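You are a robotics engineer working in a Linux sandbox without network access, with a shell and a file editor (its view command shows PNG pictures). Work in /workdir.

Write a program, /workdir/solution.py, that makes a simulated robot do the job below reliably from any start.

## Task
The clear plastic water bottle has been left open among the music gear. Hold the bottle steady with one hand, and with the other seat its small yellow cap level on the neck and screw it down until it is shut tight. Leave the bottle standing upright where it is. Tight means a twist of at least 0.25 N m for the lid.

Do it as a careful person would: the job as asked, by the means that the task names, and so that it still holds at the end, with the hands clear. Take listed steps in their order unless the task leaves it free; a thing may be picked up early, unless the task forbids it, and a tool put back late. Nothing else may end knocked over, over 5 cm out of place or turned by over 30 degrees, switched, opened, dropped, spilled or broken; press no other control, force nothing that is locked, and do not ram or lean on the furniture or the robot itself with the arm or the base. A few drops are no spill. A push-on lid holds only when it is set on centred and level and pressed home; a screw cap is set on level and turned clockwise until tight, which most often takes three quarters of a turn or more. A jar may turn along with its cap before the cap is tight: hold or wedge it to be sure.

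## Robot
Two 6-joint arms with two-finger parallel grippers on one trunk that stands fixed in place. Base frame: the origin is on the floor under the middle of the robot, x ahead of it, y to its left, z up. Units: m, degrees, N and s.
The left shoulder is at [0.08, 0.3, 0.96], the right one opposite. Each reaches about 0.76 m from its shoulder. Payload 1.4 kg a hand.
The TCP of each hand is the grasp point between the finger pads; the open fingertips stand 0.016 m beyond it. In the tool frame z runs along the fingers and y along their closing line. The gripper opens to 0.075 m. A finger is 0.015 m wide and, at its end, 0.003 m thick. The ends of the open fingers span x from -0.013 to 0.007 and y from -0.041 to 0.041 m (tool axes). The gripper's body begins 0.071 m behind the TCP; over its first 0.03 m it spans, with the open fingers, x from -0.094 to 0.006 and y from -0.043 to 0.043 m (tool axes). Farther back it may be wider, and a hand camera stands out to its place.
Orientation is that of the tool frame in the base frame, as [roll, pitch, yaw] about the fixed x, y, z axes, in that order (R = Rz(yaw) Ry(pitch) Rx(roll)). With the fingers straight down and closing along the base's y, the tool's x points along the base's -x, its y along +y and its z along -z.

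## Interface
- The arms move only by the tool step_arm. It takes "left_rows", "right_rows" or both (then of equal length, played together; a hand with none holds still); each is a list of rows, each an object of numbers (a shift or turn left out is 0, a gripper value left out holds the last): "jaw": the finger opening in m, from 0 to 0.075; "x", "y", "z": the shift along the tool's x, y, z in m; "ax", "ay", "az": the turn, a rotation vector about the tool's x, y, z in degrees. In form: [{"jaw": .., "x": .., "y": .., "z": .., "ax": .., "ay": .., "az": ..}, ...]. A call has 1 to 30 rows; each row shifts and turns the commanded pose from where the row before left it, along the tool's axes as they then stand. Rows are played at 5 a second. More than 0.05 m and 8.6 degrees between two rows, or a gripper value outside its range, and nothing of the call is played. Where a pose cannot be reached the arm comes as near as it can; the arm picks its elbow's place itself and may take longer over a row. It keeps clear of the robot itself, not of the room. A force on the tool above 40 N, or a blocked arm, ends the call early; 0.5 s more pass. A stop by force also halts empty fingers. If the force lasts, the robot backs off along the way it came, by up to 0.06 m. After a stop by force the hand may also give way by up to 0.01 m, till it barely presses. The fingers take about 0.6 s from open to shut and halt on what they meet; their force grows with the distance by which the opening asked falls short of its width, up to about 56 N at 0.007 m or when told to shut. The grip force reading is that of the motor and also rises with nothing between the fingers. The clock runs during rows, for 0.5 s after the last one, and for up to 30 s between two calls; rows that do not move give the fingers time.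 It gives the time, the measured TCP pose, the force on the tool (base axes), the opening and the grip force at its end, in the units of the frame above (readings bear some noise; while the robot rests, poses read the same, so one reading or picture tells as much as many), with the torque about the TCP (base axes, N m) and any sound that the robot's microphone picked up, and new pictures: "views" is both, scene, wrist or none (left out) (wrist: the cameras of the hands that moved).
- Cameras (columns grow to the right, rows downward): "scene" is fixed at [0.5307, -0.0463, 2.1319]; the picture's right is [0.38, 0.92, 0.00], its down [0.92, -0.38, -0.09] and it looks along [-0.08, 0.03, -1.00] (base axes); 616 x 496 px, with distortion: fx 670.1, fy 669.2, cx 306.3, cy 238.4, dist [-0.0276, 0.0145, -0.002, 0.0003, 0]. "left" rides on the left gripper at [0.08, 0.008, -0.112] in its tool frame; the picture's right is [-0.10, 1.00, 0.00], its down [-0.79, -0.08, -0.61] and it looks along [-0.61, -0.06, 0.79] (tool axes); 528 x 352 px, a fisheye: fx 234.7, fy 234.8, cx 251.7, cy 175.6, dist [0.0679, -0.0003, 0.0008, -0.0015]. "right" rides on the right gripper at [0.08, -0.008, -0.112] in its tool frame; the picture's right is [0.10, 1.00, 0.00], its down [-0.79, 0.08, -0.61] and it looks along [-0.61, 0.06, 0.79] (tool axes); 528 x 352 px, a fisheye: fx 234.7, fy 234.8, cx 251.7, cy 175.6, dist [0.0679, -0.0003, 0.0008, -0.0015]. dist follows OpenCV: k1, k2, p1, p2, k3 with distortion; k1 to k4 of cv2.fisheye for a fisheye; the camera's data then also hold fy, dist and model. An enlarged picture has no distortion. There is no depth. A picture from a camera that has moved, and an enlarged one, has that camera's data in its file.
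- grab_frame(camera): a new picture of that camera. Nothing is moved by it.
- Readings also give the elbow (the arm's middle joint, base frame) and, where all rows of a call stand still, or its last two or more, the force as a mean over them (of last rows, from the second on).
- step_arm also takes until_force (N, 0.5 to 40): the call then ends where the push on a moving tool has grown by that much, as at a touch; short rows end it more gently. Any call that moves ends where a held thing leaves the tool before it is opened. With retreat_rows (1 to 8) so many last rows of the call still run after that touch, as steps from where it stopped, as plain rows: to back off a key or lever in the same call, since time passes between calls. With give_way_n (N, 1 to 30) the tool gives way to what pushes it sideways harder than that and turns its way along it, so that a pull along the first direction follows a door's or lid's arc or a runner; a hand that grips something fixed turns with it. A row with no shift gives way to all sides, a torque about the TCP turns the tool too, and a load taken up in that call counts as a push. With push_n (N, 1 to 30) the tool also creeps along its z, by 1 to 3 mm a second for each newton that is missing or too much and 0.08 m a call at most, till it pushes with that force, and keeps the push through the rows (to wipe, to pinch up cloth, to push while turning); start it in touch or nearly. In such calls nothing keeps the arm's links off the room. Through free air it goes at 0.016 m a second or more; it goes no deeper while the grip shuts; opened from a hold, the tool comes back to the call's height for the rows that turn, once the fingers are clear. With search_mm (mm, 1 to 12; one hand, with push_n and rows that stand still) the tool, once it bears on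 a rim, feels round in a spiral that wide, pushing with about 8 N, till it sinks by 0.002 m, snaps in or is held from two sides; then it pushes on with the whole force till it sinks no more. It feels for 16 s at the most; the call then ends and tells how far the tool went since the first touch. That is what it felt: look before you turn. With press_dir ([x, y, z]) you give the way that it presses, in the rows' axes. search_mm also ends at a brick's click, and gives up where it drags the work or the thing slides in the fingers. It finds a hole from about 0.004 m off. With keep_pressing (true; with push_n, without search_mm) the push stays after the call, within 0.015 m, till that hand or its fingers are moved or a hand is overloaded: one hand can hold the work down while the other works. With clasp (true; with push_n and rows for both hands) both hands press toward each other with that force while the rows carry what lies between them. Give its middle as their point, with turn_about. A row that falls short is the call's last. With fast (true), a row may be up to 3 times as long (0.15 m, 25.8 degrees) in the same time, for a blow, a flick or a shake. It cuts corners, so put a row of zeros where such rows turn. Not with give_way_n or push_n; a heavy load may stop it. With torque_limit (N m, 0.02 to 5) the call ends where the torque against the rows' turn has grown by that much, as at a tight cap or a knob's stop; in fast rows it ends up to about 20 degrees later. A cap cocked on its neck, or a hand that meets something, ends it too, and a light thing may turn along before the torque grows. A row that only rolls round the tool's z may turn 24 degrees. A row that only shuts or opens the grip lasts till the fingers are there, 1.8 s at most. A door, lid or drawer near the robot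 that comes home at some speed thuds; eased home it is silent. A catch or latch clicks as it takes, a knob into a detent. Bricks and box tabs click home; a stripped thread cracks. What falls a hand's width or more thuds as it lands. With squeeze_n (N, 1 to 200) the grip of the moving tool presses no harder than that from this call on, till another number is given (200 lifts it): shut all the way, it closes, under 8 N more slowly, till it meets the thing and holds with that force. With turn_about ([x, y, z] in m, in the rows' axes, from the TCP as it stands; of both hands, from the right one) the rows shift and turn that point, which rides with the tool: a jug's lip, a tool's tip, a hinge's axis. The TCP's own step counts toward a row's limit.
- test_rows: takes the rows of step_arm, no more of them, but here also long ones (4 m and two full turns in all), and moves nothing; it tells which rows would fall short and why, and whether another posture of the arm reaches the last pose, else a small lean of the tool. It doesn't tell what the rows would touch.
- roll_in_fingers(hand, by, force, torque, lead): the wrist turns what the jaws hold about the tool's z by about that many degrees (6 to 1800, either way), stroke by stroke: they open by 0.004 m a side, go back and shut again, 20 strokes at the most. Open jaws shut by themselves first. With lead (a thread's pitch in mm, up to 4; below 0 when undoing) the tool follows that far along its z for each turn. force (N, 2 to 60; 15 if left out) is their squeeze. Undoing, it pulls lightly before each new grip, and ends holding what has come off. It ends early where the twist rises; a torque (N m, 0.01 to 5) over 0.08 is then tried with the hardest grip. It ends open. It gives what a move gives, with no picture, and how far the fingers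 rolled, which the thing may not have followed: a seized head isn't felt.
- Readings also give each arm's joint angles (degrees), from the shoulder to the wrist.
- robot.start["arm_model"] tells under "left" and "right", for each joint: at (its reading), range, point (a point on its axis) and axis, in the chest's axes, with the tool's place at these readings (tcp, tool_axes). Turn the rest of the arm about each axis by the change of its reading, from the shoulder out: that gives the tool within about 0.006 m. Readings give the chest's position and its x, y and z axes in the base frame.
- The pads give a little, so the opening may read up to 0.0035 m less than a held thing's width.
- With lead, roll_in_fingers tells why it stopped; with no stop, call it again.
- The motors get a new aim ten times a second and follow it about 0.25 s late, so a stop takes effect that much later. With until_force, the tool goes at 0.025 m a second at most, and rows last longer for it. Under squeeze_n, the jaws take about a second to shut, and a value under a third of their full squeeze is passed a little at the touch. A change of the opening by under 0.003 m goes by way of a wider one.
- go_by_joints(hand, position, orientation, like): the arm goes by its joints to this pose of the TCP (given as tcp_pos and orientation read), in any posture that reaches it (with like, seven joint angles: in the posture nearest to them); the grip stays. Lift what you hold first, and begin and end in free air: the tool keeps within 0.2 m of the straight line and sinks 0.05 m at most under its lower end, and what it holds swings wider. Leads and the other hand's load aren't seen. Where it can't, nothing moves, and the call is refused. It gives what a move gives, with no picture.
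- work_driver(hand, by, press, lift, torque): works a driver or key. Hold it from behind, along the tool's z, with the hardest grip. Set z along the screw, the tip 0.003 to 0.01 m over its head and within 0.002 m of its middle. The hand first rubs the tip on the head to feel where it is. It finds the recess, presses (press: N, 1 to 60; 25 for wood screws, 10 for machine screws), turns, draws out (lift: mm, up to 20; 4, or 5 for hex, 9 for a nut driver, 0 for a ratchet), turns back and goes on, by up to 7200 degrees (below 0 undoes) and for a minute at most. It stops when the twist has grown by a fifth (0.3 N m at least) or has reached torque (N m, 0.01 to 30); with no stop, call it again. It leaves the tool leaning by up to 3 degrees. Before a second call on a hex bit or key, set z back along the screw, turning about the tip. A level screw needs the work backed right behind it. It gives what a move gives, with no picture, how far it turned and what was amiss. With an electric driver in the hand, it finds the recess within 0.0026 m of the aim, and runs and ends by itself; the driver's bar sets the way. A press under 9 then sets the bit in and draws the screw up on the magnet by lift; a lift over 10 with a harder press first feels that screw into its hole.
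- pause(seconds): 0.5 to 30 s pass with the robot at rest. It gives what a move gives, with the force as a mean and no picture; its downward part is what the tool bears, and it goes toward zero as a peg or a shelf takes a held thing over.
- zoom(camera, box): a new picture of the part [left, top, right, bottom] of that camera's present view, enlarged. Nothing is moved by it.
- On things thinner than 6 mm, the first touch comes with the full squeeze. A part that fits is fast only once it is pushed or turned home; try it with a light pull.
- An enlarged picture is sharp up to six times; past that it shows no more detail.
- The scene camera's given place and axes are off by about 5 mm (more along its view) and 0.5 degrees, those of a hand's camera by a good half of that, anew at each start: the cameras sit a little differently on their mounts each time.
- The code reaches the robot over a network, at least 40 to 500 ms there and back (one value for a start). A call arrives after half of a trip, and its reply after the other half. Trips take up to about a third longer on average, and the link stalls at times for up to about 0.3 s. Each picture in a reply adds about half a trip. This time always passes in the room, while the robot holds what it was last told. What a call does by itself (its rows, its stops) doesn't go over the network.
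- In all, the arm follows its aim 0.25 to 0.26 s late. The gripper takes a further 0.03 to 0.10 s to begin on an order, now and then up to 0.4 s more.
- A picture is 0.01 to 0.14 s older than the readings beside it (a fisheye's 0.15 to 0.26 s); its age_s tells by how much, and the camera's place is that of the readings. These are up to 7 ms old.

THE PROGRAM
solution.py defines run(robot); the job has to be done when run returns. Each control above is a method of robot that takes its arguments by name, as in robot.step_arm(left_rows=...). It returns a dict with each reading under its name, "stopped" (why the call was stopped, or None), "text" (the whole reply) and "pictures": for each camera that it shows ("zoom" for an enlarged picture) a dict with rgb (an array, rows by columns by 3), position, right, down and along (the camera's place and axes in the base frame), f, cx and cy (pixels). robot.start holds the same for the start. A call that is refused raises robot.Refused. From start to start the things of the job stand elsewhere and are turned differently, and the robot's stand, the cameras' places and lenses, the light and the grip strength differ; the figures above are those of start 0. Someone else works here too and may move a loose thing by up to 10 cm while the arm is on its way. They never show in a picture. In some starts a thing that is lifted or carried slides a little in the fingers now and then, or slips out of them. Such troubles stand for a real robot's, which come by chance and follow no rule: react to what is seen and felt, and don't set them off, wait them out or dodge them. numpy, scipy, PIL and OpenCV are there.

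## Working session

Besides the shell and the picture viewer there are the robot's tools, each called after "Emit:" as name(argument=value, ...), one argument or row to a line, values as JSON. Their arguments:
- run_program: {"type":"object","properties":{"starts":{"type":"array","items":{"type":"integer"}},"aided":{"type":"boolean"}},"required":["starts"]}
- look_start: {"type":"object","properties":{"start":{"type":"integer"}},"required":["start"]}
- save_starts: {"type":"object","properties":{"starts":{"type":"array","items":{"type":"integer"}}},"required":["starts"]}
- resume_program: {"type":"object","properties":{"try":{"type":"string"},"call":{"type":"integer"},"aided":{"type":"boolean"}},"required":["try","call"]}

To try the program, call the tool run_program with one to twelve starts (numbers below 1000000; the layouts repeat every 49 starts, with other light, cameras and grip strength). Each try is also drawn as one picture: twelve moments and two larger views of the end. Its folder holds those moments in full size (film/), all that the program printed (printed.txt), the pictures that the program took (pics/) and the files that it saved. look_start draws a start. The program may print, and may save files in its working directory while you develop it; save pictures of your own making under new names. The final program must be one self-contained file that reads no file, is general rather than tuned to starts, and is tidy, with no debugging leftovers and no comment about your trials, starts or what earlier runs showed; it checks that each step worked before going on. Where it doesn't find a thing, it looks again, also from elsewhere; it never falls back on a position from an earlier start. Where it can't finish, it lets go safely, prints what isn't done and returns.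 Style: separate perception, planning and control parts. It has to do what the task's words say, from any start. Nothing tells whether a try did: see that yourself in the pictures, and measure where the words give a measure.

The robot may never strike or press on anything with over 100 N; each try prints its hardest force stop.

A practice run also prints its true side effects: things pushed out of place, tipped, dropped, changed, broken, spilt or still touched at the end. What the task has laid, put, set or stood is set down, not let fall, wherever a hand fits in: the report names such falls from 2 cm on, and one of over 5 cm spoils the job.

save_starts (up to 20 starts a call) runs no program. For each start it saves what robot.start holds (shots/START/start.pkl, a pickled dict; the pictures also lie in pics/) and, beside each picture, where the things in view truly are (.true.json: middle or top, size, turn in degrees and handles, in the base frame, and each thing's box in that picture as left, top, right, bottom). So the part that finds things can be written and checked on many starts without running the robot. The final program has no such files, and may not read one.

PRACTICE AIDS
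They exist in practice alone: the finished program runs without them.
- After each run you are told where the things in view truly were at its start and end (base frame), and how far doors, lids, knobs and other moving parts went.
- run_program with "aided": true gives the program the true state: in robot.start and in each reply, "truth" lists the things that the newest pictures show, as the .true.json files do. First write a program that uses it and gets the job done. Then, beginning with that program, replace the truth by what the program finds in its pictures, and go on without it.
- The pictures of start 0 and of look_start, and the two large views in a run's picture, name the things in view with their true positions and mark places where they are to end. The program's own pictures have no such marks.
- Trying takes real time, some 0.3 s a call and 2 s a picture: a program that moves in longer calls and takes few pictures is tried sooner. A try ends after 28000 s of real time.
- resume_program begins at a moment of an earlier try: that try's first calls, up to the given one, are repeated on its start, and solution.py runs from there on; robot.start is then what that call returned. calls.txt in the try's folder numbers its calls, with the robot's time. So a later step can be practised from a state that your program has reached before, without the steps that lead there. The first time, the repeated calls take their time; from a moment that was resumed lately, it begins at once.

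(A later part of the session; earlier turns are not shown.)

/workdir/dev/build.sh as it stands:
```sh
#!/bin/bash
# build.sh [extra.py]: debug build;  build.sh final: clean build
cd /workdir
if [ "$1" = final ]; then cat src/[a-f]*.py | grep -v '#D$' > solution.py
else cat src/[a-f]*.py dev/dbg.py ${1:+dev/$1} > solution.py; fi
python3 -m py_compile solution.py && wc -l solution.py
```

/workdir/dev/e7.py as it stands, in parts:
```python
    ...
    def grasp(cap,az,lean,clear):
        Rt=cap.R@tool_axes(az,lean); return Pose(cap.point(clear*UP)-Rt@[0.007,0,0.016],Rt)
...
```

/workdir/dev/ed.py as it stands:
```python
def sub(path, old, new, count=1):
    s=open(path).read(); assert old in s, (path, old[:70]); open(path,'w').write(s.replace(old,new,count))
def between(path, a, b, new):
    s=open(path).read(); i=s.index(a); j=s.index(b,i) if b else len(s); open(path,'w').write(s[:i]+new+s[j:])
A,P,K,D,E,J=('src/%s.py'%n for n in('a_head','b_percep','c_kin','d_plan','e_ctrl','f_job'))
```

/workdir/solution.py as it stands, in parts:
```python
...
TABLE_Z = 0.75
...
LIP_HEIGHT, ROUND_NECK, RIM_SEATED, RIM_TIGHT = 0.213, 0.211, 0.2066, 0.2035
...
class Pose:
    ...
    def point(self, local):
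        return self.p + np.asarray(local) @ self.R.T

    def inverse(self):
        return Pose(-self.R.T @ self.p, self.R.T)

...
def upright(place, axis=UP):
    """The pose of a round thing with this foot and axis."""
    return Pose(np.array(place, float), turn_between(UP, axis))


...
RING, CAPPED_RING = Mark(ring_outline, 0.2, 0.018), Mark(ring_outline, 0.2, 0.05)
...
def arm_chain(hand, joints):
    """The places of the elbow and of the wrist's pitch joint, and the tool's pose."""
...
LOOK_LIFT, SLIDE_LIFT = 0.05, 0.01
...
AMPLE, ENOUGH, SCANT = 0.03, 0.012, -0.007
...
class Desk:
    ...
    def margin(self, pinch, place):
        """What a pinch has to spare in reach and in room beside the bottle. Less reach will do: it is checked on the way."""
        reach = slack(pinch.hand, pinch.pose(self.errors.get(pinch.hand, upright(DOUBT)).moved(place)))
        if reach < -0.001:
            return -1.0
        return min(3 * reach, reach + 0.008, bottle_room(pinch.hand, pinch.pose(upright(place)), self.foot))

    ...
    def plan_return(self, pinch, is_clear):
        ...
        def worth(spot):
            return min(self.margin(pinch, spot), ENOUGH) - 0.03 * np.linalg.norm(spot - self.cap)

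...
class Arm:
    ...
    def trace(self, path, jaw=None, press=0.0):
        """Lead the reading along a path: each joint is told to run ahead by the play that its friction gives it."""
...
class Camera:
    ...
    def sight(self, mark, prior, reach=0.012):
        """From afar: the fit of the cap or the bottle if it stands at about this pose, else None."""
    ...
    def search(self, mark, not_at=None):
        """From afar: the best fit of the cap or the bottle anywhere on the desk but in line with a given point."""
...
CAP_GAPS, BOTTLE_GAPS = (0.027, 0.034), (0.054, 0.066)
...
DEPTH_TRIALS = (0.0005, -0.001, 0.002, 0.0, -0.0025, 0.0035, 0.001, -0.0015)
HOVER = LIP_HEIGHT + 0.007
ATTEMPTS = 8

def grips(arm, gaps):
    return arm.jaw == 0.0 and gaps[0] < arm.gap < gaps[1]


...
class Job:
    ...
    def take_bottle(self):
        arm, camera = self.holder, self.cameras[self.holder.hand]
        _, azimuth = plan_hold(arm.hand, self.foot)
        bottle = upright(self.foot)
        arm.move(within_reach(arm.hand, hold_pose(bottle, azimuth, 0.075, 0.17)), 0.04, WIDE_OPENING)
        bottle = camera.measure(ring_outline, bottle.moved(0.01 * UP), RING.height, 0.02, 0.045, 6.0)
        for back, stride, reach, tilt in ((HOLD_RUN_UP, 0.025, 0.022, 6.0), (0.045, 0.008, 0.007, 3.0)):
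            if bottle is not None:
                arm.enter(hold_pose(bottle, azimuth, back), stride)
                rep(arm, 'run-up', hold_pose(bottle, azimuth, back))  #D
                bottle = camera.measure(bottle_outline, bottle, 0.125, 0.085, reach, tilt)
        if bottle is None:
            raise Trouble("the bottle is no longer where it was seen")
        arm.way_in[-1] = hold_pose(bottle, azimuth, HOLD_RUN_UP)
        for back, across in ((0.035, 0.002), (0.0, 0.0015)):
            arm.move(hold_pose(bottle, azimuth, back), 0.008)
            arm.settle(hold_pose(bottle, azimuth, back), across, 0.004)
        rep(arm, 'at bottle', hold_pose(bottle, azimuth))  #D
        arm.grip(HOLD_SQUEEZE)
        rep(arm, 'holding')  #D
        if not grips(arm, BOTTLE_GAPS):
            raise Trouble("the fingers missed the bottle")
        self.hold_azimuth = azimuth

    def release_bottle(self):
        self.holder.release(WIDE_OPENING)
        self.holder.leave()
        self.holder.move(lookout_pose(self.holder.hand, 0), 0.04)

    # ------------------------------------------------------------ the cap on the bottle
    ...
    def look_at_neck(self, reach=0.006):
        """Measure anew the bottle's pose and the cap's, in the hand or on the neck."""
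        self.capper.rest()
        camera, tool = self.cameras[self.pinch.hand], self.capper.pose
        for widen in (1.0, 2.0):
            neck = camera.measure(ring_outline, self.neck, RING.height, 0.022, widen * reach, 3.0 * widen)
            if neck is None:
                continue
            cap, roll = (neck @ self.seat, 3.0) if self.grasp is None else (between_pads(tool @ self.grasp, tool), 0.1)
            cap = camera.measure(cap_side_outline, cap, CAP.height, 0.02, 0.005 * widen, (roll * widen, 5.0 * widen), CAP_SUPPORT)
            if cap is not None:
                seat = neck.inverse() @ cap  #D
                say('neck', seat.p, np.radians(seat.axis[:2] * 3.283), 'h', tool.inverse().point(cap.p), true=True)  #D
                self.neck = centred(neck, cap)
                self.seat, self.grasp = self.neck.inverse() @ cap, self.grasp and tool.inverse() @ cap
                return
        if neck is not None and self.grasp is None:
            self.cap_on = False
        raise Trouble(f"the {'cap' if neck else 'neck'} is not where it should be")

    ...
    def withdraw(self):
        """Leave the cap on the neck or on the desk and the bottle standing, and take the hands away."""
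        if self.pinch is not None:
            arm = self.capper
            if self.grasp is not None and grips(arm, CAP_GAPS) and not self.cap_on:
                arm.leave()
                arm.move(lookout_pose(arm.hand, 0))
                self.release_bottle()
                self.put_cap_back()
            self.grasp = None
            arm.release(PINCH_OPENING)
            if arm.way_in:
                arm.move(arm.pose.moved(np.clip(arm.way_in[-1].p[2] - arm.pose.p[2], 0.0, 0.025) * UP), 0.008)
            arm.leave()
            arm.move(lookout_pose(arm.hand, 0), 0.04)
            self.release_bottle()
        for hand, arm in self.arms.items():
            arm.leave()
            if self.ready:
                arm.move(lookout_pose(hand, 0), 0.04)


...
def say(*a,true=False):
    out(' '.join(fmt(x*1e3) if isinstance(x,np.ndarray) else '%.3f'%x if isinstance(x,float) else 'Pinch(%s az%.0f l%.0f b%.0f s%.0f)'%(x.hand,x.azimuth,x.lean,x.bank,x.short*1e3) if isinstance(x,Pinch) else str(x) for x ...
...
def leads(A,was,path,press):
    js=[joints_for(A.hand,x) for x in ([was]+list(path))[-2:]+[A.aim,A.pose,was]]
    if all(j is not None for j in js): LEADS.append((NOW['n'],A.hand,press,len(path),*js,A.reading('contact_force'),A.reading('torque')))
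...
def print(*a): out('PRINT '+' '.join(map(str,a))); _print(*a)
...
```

```bash
cd /workdir && for s in 58 59 60 64; do echo == $s; grep -h 'FAULT\|TRUTH\|survey\|PRINT\| plan \|shift\|TEXT' runs/050_start$s/trace.txt | cut -c1-170 | head -16; done; echo == 50; grep -h 'FAULT\|survey\|PRINT\| plan \|shift\|fit ring\|fit cap_out' runs/050_start50/trace.txt | cut -c1-170 | head -16
```

```text
== 58
 14  17.0 survey cap [647.9 -21.1 750.0] | w[508 -64 856] y105 t0 l[651 -14 756] y-45 t0
 22  20.9 survey bottle [506.0 -70.8 750.0] | w[508 -64 856] y105 t0 l[651 -14 756] y-45 t0
 22  20.9 plan 0.039 Pinch(left az-29 l54 b0 s-1)
 44  45.5 TRUTH lid [0.65, -0.015, 0.757] -> [0.648, -0.014, 0.782] tilt 1
 44  45.5 FAULT drop
 45  46.4 TRUTH lid [0.648, -0.014, 0.782] -> [0.649, -0.014, 0.756] tilt 0
 48  51.1 PRINT Setback: the held thing left the tool.
 61  66.1 survey cap [646.1 -21.3 750.0] | w[508 -64 856] y105 t0 l[649 -14 756] y-45 t0
 68  68.7 survey bottle [506.0 -70.7 750.0] | w[508 -64 856] y105 t0 l[649 -14 756] y-45 t0
 68  68.7 plan 0.038 Pinch(left az-29 l54 b0 s-1)
 92  94.7 TRUTH lid [0.645, -0.015, 0.763] -> [0.647, -0.016, 0.799] tilt 1
237 277.1 PRINT The cap is screwed on tight.
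238 277.1 PRINT The bottle stands free.
== 59
 19  22.1 survey cap [661.8 -1.8 750.0] | w[528 23 856] y-91 t0 l[651 -14 756] y-45 t0
 39  37.3 survey bottle [539.0 40.1 750.0] | w[528 23 856] y-91 t0 l[651 -14 756] y-45 t0
 39  37.3 plan 0.031 Pinch(right az44 l54 b0 s-1)
 62  65.2 TRUTH lid [0.651, -0.014, 0.757] -> [0.645, -0.018, 0.769] tilt 1
 63  66.7 TRUTH lid [0.645, -0.018, 0.769] -> [0.647, -0.017, 0.798] tilt 2
 64  68.0 TRUTH lid [0.647, -0.017, 0.798] -> [0.664, -0.013, 0.816] tilt 1
 66  72.3 FAULT drop
 67  73.4 TRUTH lid [0.592, -0.029, 1.027] -> [0.594, -0.03, 0.767] tilt 0
 67  73.4 TEXT heard: thud
 70  78.7 PRINT Setback: the held thing left the tool.
 78  87.2 survey cap [603.0 -17.3 750.0] | w[528 23 856] y-91 t0 l[594 -30 756] y-54 t0
 80  87.2 survey bottle [535.6 33.7 750.0] | w[528 23 856] y-91 t0 l[594 -30 756] y-54 t0
 80  87.2 plan 0.029 Pinch(right az82 l54 b0 s-1)
106 121.2 TRUTH lid [0.595, -0.03, 0.757] -> [0.59, -0.031, 0.768] tilt 1
107 122.9 TRUTH lid [0.59, -0.031, 0.768] -> [0.595, -0.03, 0.803] tilt 1
108 124.3 TRUTH lid [0.595, -0.03, 0.803] -> [0.599, -0.047, 0.816] tilt 2
== 60
 14  16.9 survey cap [687.5 -48.9 750.0] | w[530 30 856] y-6 t0 l[686 -49 756] y-45 t0
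 16  16.9 survey bottle [532.3 30.9 750.0] | w[530 30 856] y-6 t0 l[686 -49 756] y-45 t0
 16  16.9 plan 0.046 Pinch(right az22 l54 b0 s-1)
 39  42.6 TRUTH lid [0.685, -0.048, 0.757] -> [0.681, -0.051, 0.773] tilt 1
 40  44.0 TRUTH lid [0.681, -0.051, 0.773] -> [0.683, -0.049, 0.799] tilt 1
 62  71.5 FAULT drop
 63  73.3 TRUTH lid [0.534, 0.014, 1.009] -> [0.583, 0.002, 0.759] tilt 174
 63  73.3 TEXT heard: thud
 66  78.0 PRINT Setback: the held thing left the tool.
 81  98.2 survey cap [585.8 2.6 750.0] | w[530 30 856] y-6 t0 l[583 2 756] y-154 t180
 90 103.7 survey bottle [532.9 32.9 750.0] | w[530 30 856] y-6 t0 l[583 2 756] y-154 t180
 90 103.7 plan 0.006 Pinch(right az90 l54 b0 s-1)
 98 107.0 shift 0.006 Pinch(right az90 l54 b0 s-1) None
123 137.1 TRUTH lid [0.583, 0.001, 0.757] -> [0.591, 0.003, 0.779] tilt 180
124 138.4 TRUTH lid [0.591, 0.003, 0.779] -> [0.582, 0.002, 0.821] tilt 176
125 140.1 TRUTH lid [0.582, 0.002, 0.821] -> [0.587, -0.028, 0.795] tilt 179
== 64
 14  17.9 survey cap [689.7 -58.9 750.0] | w[505 30 856] y-175 t0 l[686 -49 756] y-45 t0
 16  17.9 survey bottle [508.7 23.9 750.0] | w[505 30 856] y-175 t0 l[686 -49 756] y-45 t0
 16  17.9 plan 0.048 Pinch(right az21 l54 b0 s-1)
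 38  44.2 TRUTH lid [0.685, -0.048, 0.757] -> [0.685, -0.048, 0.832] tilt 1
 38  44.2 FAULT drop
 39  45.2 TRUTH lid [0.685, -0.048, 0.832] -> [0.678, -0.023, 0.766] tilt 90
 42  49.7 PRINT Setback: the held thing left the tool.
 72  76.4 survey cap [773.6 58.4 750.0] | w[505 30 856] y-175 t0 l[676 -23 766] y13 t90
 75  76.4 survey bottle [508.6 23.9 750.0] | w[505 30 856] y-175 t0 l[676 -23 766] y13 t90
 75  76.4 plan -1.000 Pinch(left az-19 l54 b0 s-1)
 83  80.8 shift -1.000 Pinch(left az-19 l54 b0 s-1) None
 83  80.8 PRINT Setback: no hand can get at the cap.
106  96.1 survey cap [771.5 57.7 750.0] | w[505 30 856] y-175 t0 l[676 -23 766] y13 t90
109  96.1 survey bottle [508.7 24.0 750.0] | w[505 30 856] y-175 t0 l[676 -23 766] y13 t90
109  96.1 plan -1.000 Pinch(left az-19 l54 b0 s-1)
117 100.6 shift -1.000 Pinch(left az-19 l54 b0 s-1) None
== 50
 14  17.5 survey cap [648.8 -24.0 750.0] | w[486 93 856] y111 t0 l[651 -14 756] y-45 t0
 14  17.5 FAULT cap offset (-0.04, -0.04)
 16  17.5 survey bottle [483.2 84.8 750.0] | w[486 93 856] y111 t0 l[651 -14 756] y-45 t0
 16  17.5 plan 0.102 Pinch(right az23 l54 b0 s-1)
 25  28.4 fit cap_outline 0.755 [650.3 -8.0 759.7] [41.4 56.1 1.7] [2.6 -0.8]
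 28  34.7 fit cap_outline 0.948 [650.7 -6.5 757.2] [0.5 1.5 -2.4] [-1.2 -2.3]
 47  60.2 fit ring_outline 0.856 [477.0 88.8 740.7] [-6.1 4.1 -19.3] [3.0 0.6]
 62  79.7 fit ring_outline 0.336 [531.3 163.1 768.6] [-4.1 10.9 11.7] [0.1 -2.5]
 63  79.7 fit ring_outline 0.726 [531.6 139.8 811.5] [-3.8 -12.3 54.5] [-1.8 -3.0]
 67  85.1 fit ring_outline 0.308 [528.5 137.0 798.6] [-4.0 -4.8 -12.9] [-3.8 -2.7]
 68  85.1 fit ring_outline 0.308 [533.6 137.6 802.6] [1.1 -4.1 -9.0] [-3.5 -4.1]
 68  85.1 PRINT Setback: the neck is not where it should be.
 97 130.6 survey cap [660.8 -19.1 750.0] | w[486 93 856] y111 t0 l[662 -9 756] y-40 t0
 99 130.6 survey bottle [483.1 84.7 750.0] | w[486 93 856] y111 t0 l[662 -9 756] y-40 t0
 99 130.6 plan 0.006 Pinch(left az7 l54 b0 s-1)
107 135.3 shift 0.007 Pinch(left az7 l54 b0 s-1) None
```

```bash
cd /workdir && awk '$1>=20 && $1<=42' runs/050_start56/trace.txt | grep -v ' rest \| sight ' | cut -c1-200; python3 - <<'E'
import pickle,numpy as np,sys
sys.path.insert(0,'.')
import solution as S
np.set_printoptions(precision=1,suppress=True,linewidth=200)
L=pickle.load(open('runs/050_start56/leads.pkl','rb'))
for n,h,press,k,j0,j1,aim,pose,was,F,T in L:
    if h=='left' and n>=80:
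        P=lambda j:S.arm_chain(h,j)[2].p*1e3
        print(n,press,k,'was',P(was),'want',P(j1),'aim',P(aim),'got',P(pose),'el %.0f'%pose[2],'lead',aim-pose,F)
E
grep -h 'set down' runs/04[789]*/trace.txt runs/050*/trace.txt | cut -c1-170
```

```text
 22  31.6 low       l p[646.9 18.3 818.5] e[-2.6 -2.3 4.2]  F[-8 2 1] T[-0.02 0.06 -0.01] g43.9 el35
 25  33.5 fit cap_outline 0.888 [653.6 -19.6 761.7] [-0.7 -5.6 3.7] [-1.8 0.9]
 25  33.5 replan 0.022 Pinch(left az-60 l54 b0 s-1) slack 0.016
 28  37.6 fit cap_outline 0.834 [652.6 -23.4 761.3] [-1.0 -3.8 -0.4] [-1.6 0.7]
 28  37.6 replan 0.022 Pinch(left az-60 l54 b0 s-1) slack 0.015
 31  41.5 fit cap_side_outline 0.794 [650.5 -21.5 760.9] [-2.2 1.9 -0.4] [-1.4 1.0]
 31  41.5 replan 0.022 Pinch(left az-60 l54 b0 s-1) slack 0.017
 34  45.0 fit cap_side_outline 0.482 [651.1 -18.5 762.5] [0.6 3.1 1.6] [-1.8 -0.1]
 34  45.0 replan 0.022 Pinch(left az-60 l54 b0 s-1) slack 0.018
 35  47.1 at cap    l p[645.4 -11.4 779.9] e[-1.0 -2.2 5.7] miss[-1.1 -0.2 0.2] 0.1 F[-2 2 1] T[0.03 0.04 0.03] g43.9 el33
 37  49.7 pinched   l p[644.8 -11.8 780.0] e[0.9 -1.1 7.7] miss[-1.7 -0.6 0.3] 0.3 F[1 -1 1] T[0.07 0.08 -0.04] g30.7 el33
 39  52.8 TRUTH lid [0.649, -0.016, 0.767] -> [0.652, -0.017, 0.803] tilt 0
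 40  54.4 TRUTH lid [0.652, -0.017, 0.803] -> [0.649, 0.014, 0.791] tilt 2
 42  59.2 FAULT bottle2 (0.03, 0.05)
82 0.0 12 was [ 358.5  250.3 1074.2] want [ 586.1   89.2 1033. ] aim [ 585.8   86.2 1029. ] got [ 586.5   89.1 1034.1] el 36 lead [-0.1  0.5  0.3 -0.3  0.7  0. ] [-7.8  1.4 -3.6]
83 0.0 10 was [ 586.5   89.1 1034.1] want [667.9  66.8 817.5] aim [668.2  63.6 813.8] got [671.   65.2 821. ] el 27 lead [-0.1  1.1 -1.1  1.   0.5  0.3] [-14.7   3.8   0.9]
84 0.0 7 was [671.   65.2 821. ] want [671.   65.2 790.4] aim [668.   64.2 780.6] got [670.9  64.7 789.3] el 28 lead [-0.   0.5  0.7 -0.7  0.3  0.3] [1.6 0.8 0.9]
85 0.0 7 was [670.9  64.7 789.3] want [676.4  40.7 790.4] aim [674.2  39.4 784.5] got [680.8  41.3 800.4] el 12 lead [-0.5  3.  -3.9  3.2 -0.7 -0.2] [-11.1   4.2   2.5]
90 0.0 4 was [678.7  42.3 786.6] want [676.4  40.7 810.4] aim [674.4  39.5 804.5] got [671.4  41.5 794.9] el 10 lead [-0.2  2.4 -6.8  3.8 -0.4 -0. ] [-1.5  1.4 -1.2]
91 0.0 6 was [671.4  41.5 794.9] want [667.9  66.8 817.5] aim [670.7  67.9 825.8] got [670.3  66.9 821. ] el 26 lead [ 0.2 -0.8  0.7 -0.3  0.3  0.1] [10.3 -2.8 -0.5]
92 0.0 10 was [670.3  66.9 821. ] want [ 586.1   89.2 1033. ] aim [ 585.5   90.8 1044.7] got [ 586.4   89.1 1035.9] el 36 lead [ 0.3 -0.7 -0.3  0.3  0.5  0.3] [10.5 -2.9  2.9]
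93 0.0 10 was [ 586.4   89.1 1035.9] want [ 360.  250. 1073.] aim [ 356.3  252.  1074.4] got [ 355.9  250.3 1074. ] el 85 lead [ 0.1  0.  -0.2  0.1 -0.4  0.1] [3.  0.2 2. ]
100 0.0 13 was [ 355.8  250.4 1073.8] want [ 586.1   89.2 1033. ] aim [ 585.8   86.3 1029. ] got [ 587.1   89.7 1032.1] el 37 lead [-0.3  0.7 -0.8  0.7  0.4 -0. ] [-8.1  2.4 -3.4]
101 0.0 10 was [ 587.1   89.7 1032.1] want [667.9  66.8 817.5] aim [667.6  64.  813.3] got [665.9  66.3 817. ] el 29 lead [-0.1  1.7 -2.7  1.2  0.1  0.1] [-8.3  2.7  0.8]
102 0.0 6 was [665.9  66.3 817. ] want [665.9  66.3 790.4] aim [662.9  65.2 780.6] got [666.   66.6 790.8] el 31 lead [-0.2  1.1 -0.2  0.1  0.   0.1] [ 0.2 -0.5  1.9]
103 0.0 8 was [666.   66.6 790.8] want [676.4  40.7 790.4] aim [674.2  39.4 784.5] got [689.3  37.2 814.4] el 8 lead [-0.2  2.2 -0.3  3.1 -0.2 -0.2] [-6.7  2.7  3.9]
 48  74.1 set down  r p[589.1 -33.7 770.4] e[2.5 2.4 11.0] miss[0.5 -0.2 -3.3] 0.6 F[-4 -1 3] T[-0.01 0.06 -0.06] g31.3 el77
214 218.0 set down  l p[677.6 -8.6 780.1] e[2.0 1.3 7.8] miss[2.6 -1.4 -1.5] 0.9 F[-8 4 3] T[-0.01 -0.03 0.00] g30.8 el34
 49  77.2 set down  r p[592.3 -30.8 767.5] e[4.4 2.4 13.5] miss[0.9 2.5 -1.4] 0.6 F[-4 -2 5] T[-0.06 0.13 0.01] g30.7 el76
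 47  68.8 set down  r p[587.9 -34.0 769.7] e[2.8 2.0 11.0] miss[0.2 1.2 -3.1] 0.7 F[-8 -2 6] T[-0.06 0.07 -0.07] g31.1 el78
 52  57.4 set down  l p[674.7 -9.4 779.3] e[4.2 0.0 14.7] miss[0.2 -1.7 -1.6] 0.5 F[-2 1 2] T[0.03 0.11 0.07] g31.0 el33
 52  56.7 set down  l p[664.8 -35.1 783.1] e[5.3 -0.6 13.7] miss[1.8 -2.4 -1.1] 0.9 F[4 -2 1] T[0.02 0.12 0.07] g31.2 el35
 72  85.3 set down  r p[627.4 -39.8 766.4] e[3.1 3.5 13.1] miss[0.8 0.8 -2.2] 0.5 F[-2 -0 2] T[-0.08 0.08 -0.04] g31.0 el65
 72  98.8 set down  r p[637.9 -26.0 770.8] e[2.7 2.7 14.2] miss[0.4 0.4 -1.4] 0.5 F[-6 -2 4] T[0.01 0.01 0.06] g31.1 el56
 48  56.2 set down  l p[650.4 -4.7 779.3] e[3.8 -0.8 12.4] miss[-0.2 -2.1 -3.5] 0.5 F[1 -0 2] T[0.01 0.11 0.03] g31.1 el45
 79 119.2 set down  l p[666.5 -33.8 785.3] e[1.5 -2.2 11.4] miss[1.1 0.1 -0.9] 0.6 F[-6 2 3] T[-0.06 -0.05 0.04] g30.7 el34
 83  98.5 set down  r p[652.2 35.2 774.3] e[3.9 0.9 14.8] miss[0.5 1.0 -1.4] 0.4 F[-4 -1 5] T[-0.22 0.47 0.09] g30.8 el43
 68  76.3 set down  l p[665.8 105.2 762.6] e[4.5 -3.0 9.6] miss[6.1 -1.5 -0.1] 1.5 F[-7 0 2] T[0.03 -0.03 0.04] g30.8 el19
 90 112.3 set down  l p[673.3 -7.0 778.9] e[3.7 -0.6 13.7] miss[0.4 -2.1 -1.9] 0.6 F[-7 3 3] T[0.02 0.07 0.07] g30.9 el33
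 86 116.9 set down  r p[660.5 -3.7 779.2] e[4.7 -0.1 15.8] miss[5.8 2.5 6.7] 1.8 F[-4 -2 3] T[-0.08 0.13 0.06] g30.0 el49
160 197.1 set down  l p[628.3 -21.8 762.6] e[5.8 -2.0 16.6] miss[2.5 -1.7 0.9] 0.9 F[0 0 4] T[-0.12 0.71 -0.04] g30.7 el38
327 360.4 set down  r p[568.8 -30.4 774.5] e[-0.1 -1.6 8.8] miss[1.4 0.4 -1.5] 0.8 F[-9 -2 3] T[-0.05 0.00 0.02] g30.7 el40
603 673.5 set down  r p[573.8 -35.1 773.9] e[3.5 1.8 14.8] miss[0.3 2.2 -0.7] 1.3 F[6 1 4] T[-0.04 0.09 0.04] g30.2 el31
846 936.4 set down  r p[577.6 -36.9 775.4] e[1.8 0.6 10.1] miss[3.6 1.5 -0.2] 1.0 F[-4 -1 3] T[-0.06 0.07 0.01] g30.7 el34
1107 1218.0 set down  r p[578.1 -43.9 775.4] e[5.3 1.3 14.3] miss[1.9 1.8 -1.0] 0.5 F[0 -0 4] T[-0.06 0.11 0.00] g30.7 el52
1358 1479.5 set down  r p[578.2 -42.5 780.6] e[5.4 1.1 14.4] miss[2.1 1.6 -0.5] 0.7 F[-3 -2 4] T[-0.05 0.15 -0.02] g30.7 el73
1580 1716.0 set down  r p[580.0 -50.8 779.8] e[1.4 1.6 8.2] miss[3.2 0.6 -2.0] 0.7 F[-6 -2 2] T[-0.06 0.05 -0.03] g30.7 el75
```

```bash
cd /workdir && python3 - <<'E'
import glob,re,numpy as np
out=[]
for f in sorted(glob.glob('runs/04[4-9]*/trace.txt')):
    foot=None
    for l in open(f):
        m=re.search(r'survey bottle \[([^\]]*)\]',l)
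        if m: foot=np.array(m[1].split(),float)
        m=re.search(r'holding +[lr] p\[([^\]]*)\]',l)
        if m and foot is not None: out.append(round(np.hypot(*(np.array(m[1].split(),float)-foot)[:2])))
print(sorted(out))
E
cat > /tmp/e.py <<'E'
import sys; sys.path.insert(0,'dev')
from ed import *
sub(J,'''HOVER = LIP_HEIGHT + 0.007
''','''HOVER, LOWEST_RIM = LIP_HEIGHT + 0.007, RIM_TIGHT - 0.003
# How far a hand's readings and the fixed camera may disagree about a place.
DISAGREEMENT = 0.035
''')
sub(J,'''        self.hold_azimuth = azimuth

''','''        self.hold_azimuth = azimuth
        held = np.append(arm.pose.p[:2], TABLE_Z)
        fit = self.scene.sight(RING, upright(held), DISAGREEMENT)
        self.foot = next(foot for foot in (fit.foot if fit else self.foot, held) if np.linalg.norm(foot - held) < DISAGREEMENT)
        say('held', self.foot, true=True)  #D

''')
sub(J,"            if cap is not None:\n                seat = neck","            if cap is not None and neck.inverse().point(cap.p)[2] > LOWEST_RIM:\n                seat = neck")
sub(J,'''            if self.grasp is not None and grips(arm, CAP_GAPS) and not self.cap_on:
''','''            carried = self.grasp is not None and grips(arm, CAP_GAPS) and not self.cap_on
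            if carried and arm.pose.point(self.grasp.p)[2] > self.origin.p[2] + 1.5 * SLIDE_LIFT:
''')
sub(D,"return min(self.margin(pinch, spot), ENOUGH) - 0.03","return min(self.margin(pinch, spot), 2 * ENOUGH) - 0.03")
E
python3 /tmp/e.py && dev/build.sh && python3 -m pyflakes solution.py 2>/dev/null | head
```

```text
[2, 2, 2, 3, 5, 5, 5, 6, 6, 7, 7, 8, 9, 10, 10, 10, 10, 10, 10, 11, 11, 11, 13, 13, 14, 16, 17, 17, 17, 17]
1577 solution.py
```

```bash
cd /workdir && sed -i 's/^DISAGREEMENT = 0.035/DISAGREEMENT = 0.03/' src/f_job.py && dev/build.sh final && awk 'length>130' solution.py; grep -c 'say(\|rep(\|#D\|snap(\|STOP_AT' solution.py; python3 - <<'E'
import ast,re
s=open('/workdir/solution.py').read(); t=ast.parse(s)
names=set()
for n in ast.walk(t):
    if isinstance(n,(ast.FunctionDef,ast.ClassDef)): names.add(n.name)
    if isinstance(n,ast.Name) and isinstance(n.ctx,ast.Store): names.add(n.id)
    if isinstance(n,ast.alias): names.add(n.name)
    if isinstance(n,ast.Attribute) and isinstance(n.ctx,ast.Store): names.add(n.attr)
print([n for n in names if len(re.findall(r'\b'+re.escape(n)+r'\b',s))<2])
import random; random.seed(5)
print([49*random.randrange(300,20000)+l for l in (21,22,27,29,31,32,42,45,47,18,19,35)])
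E
cp solution.py dev/cand_051.py
```

```text
1485 solution.py
0
['numpy', '__matmul__']
[424851, 590374, 865759, 61279, 762324, 414572, 97993, 266556, 196488, 611636, 767849, 410606]
```

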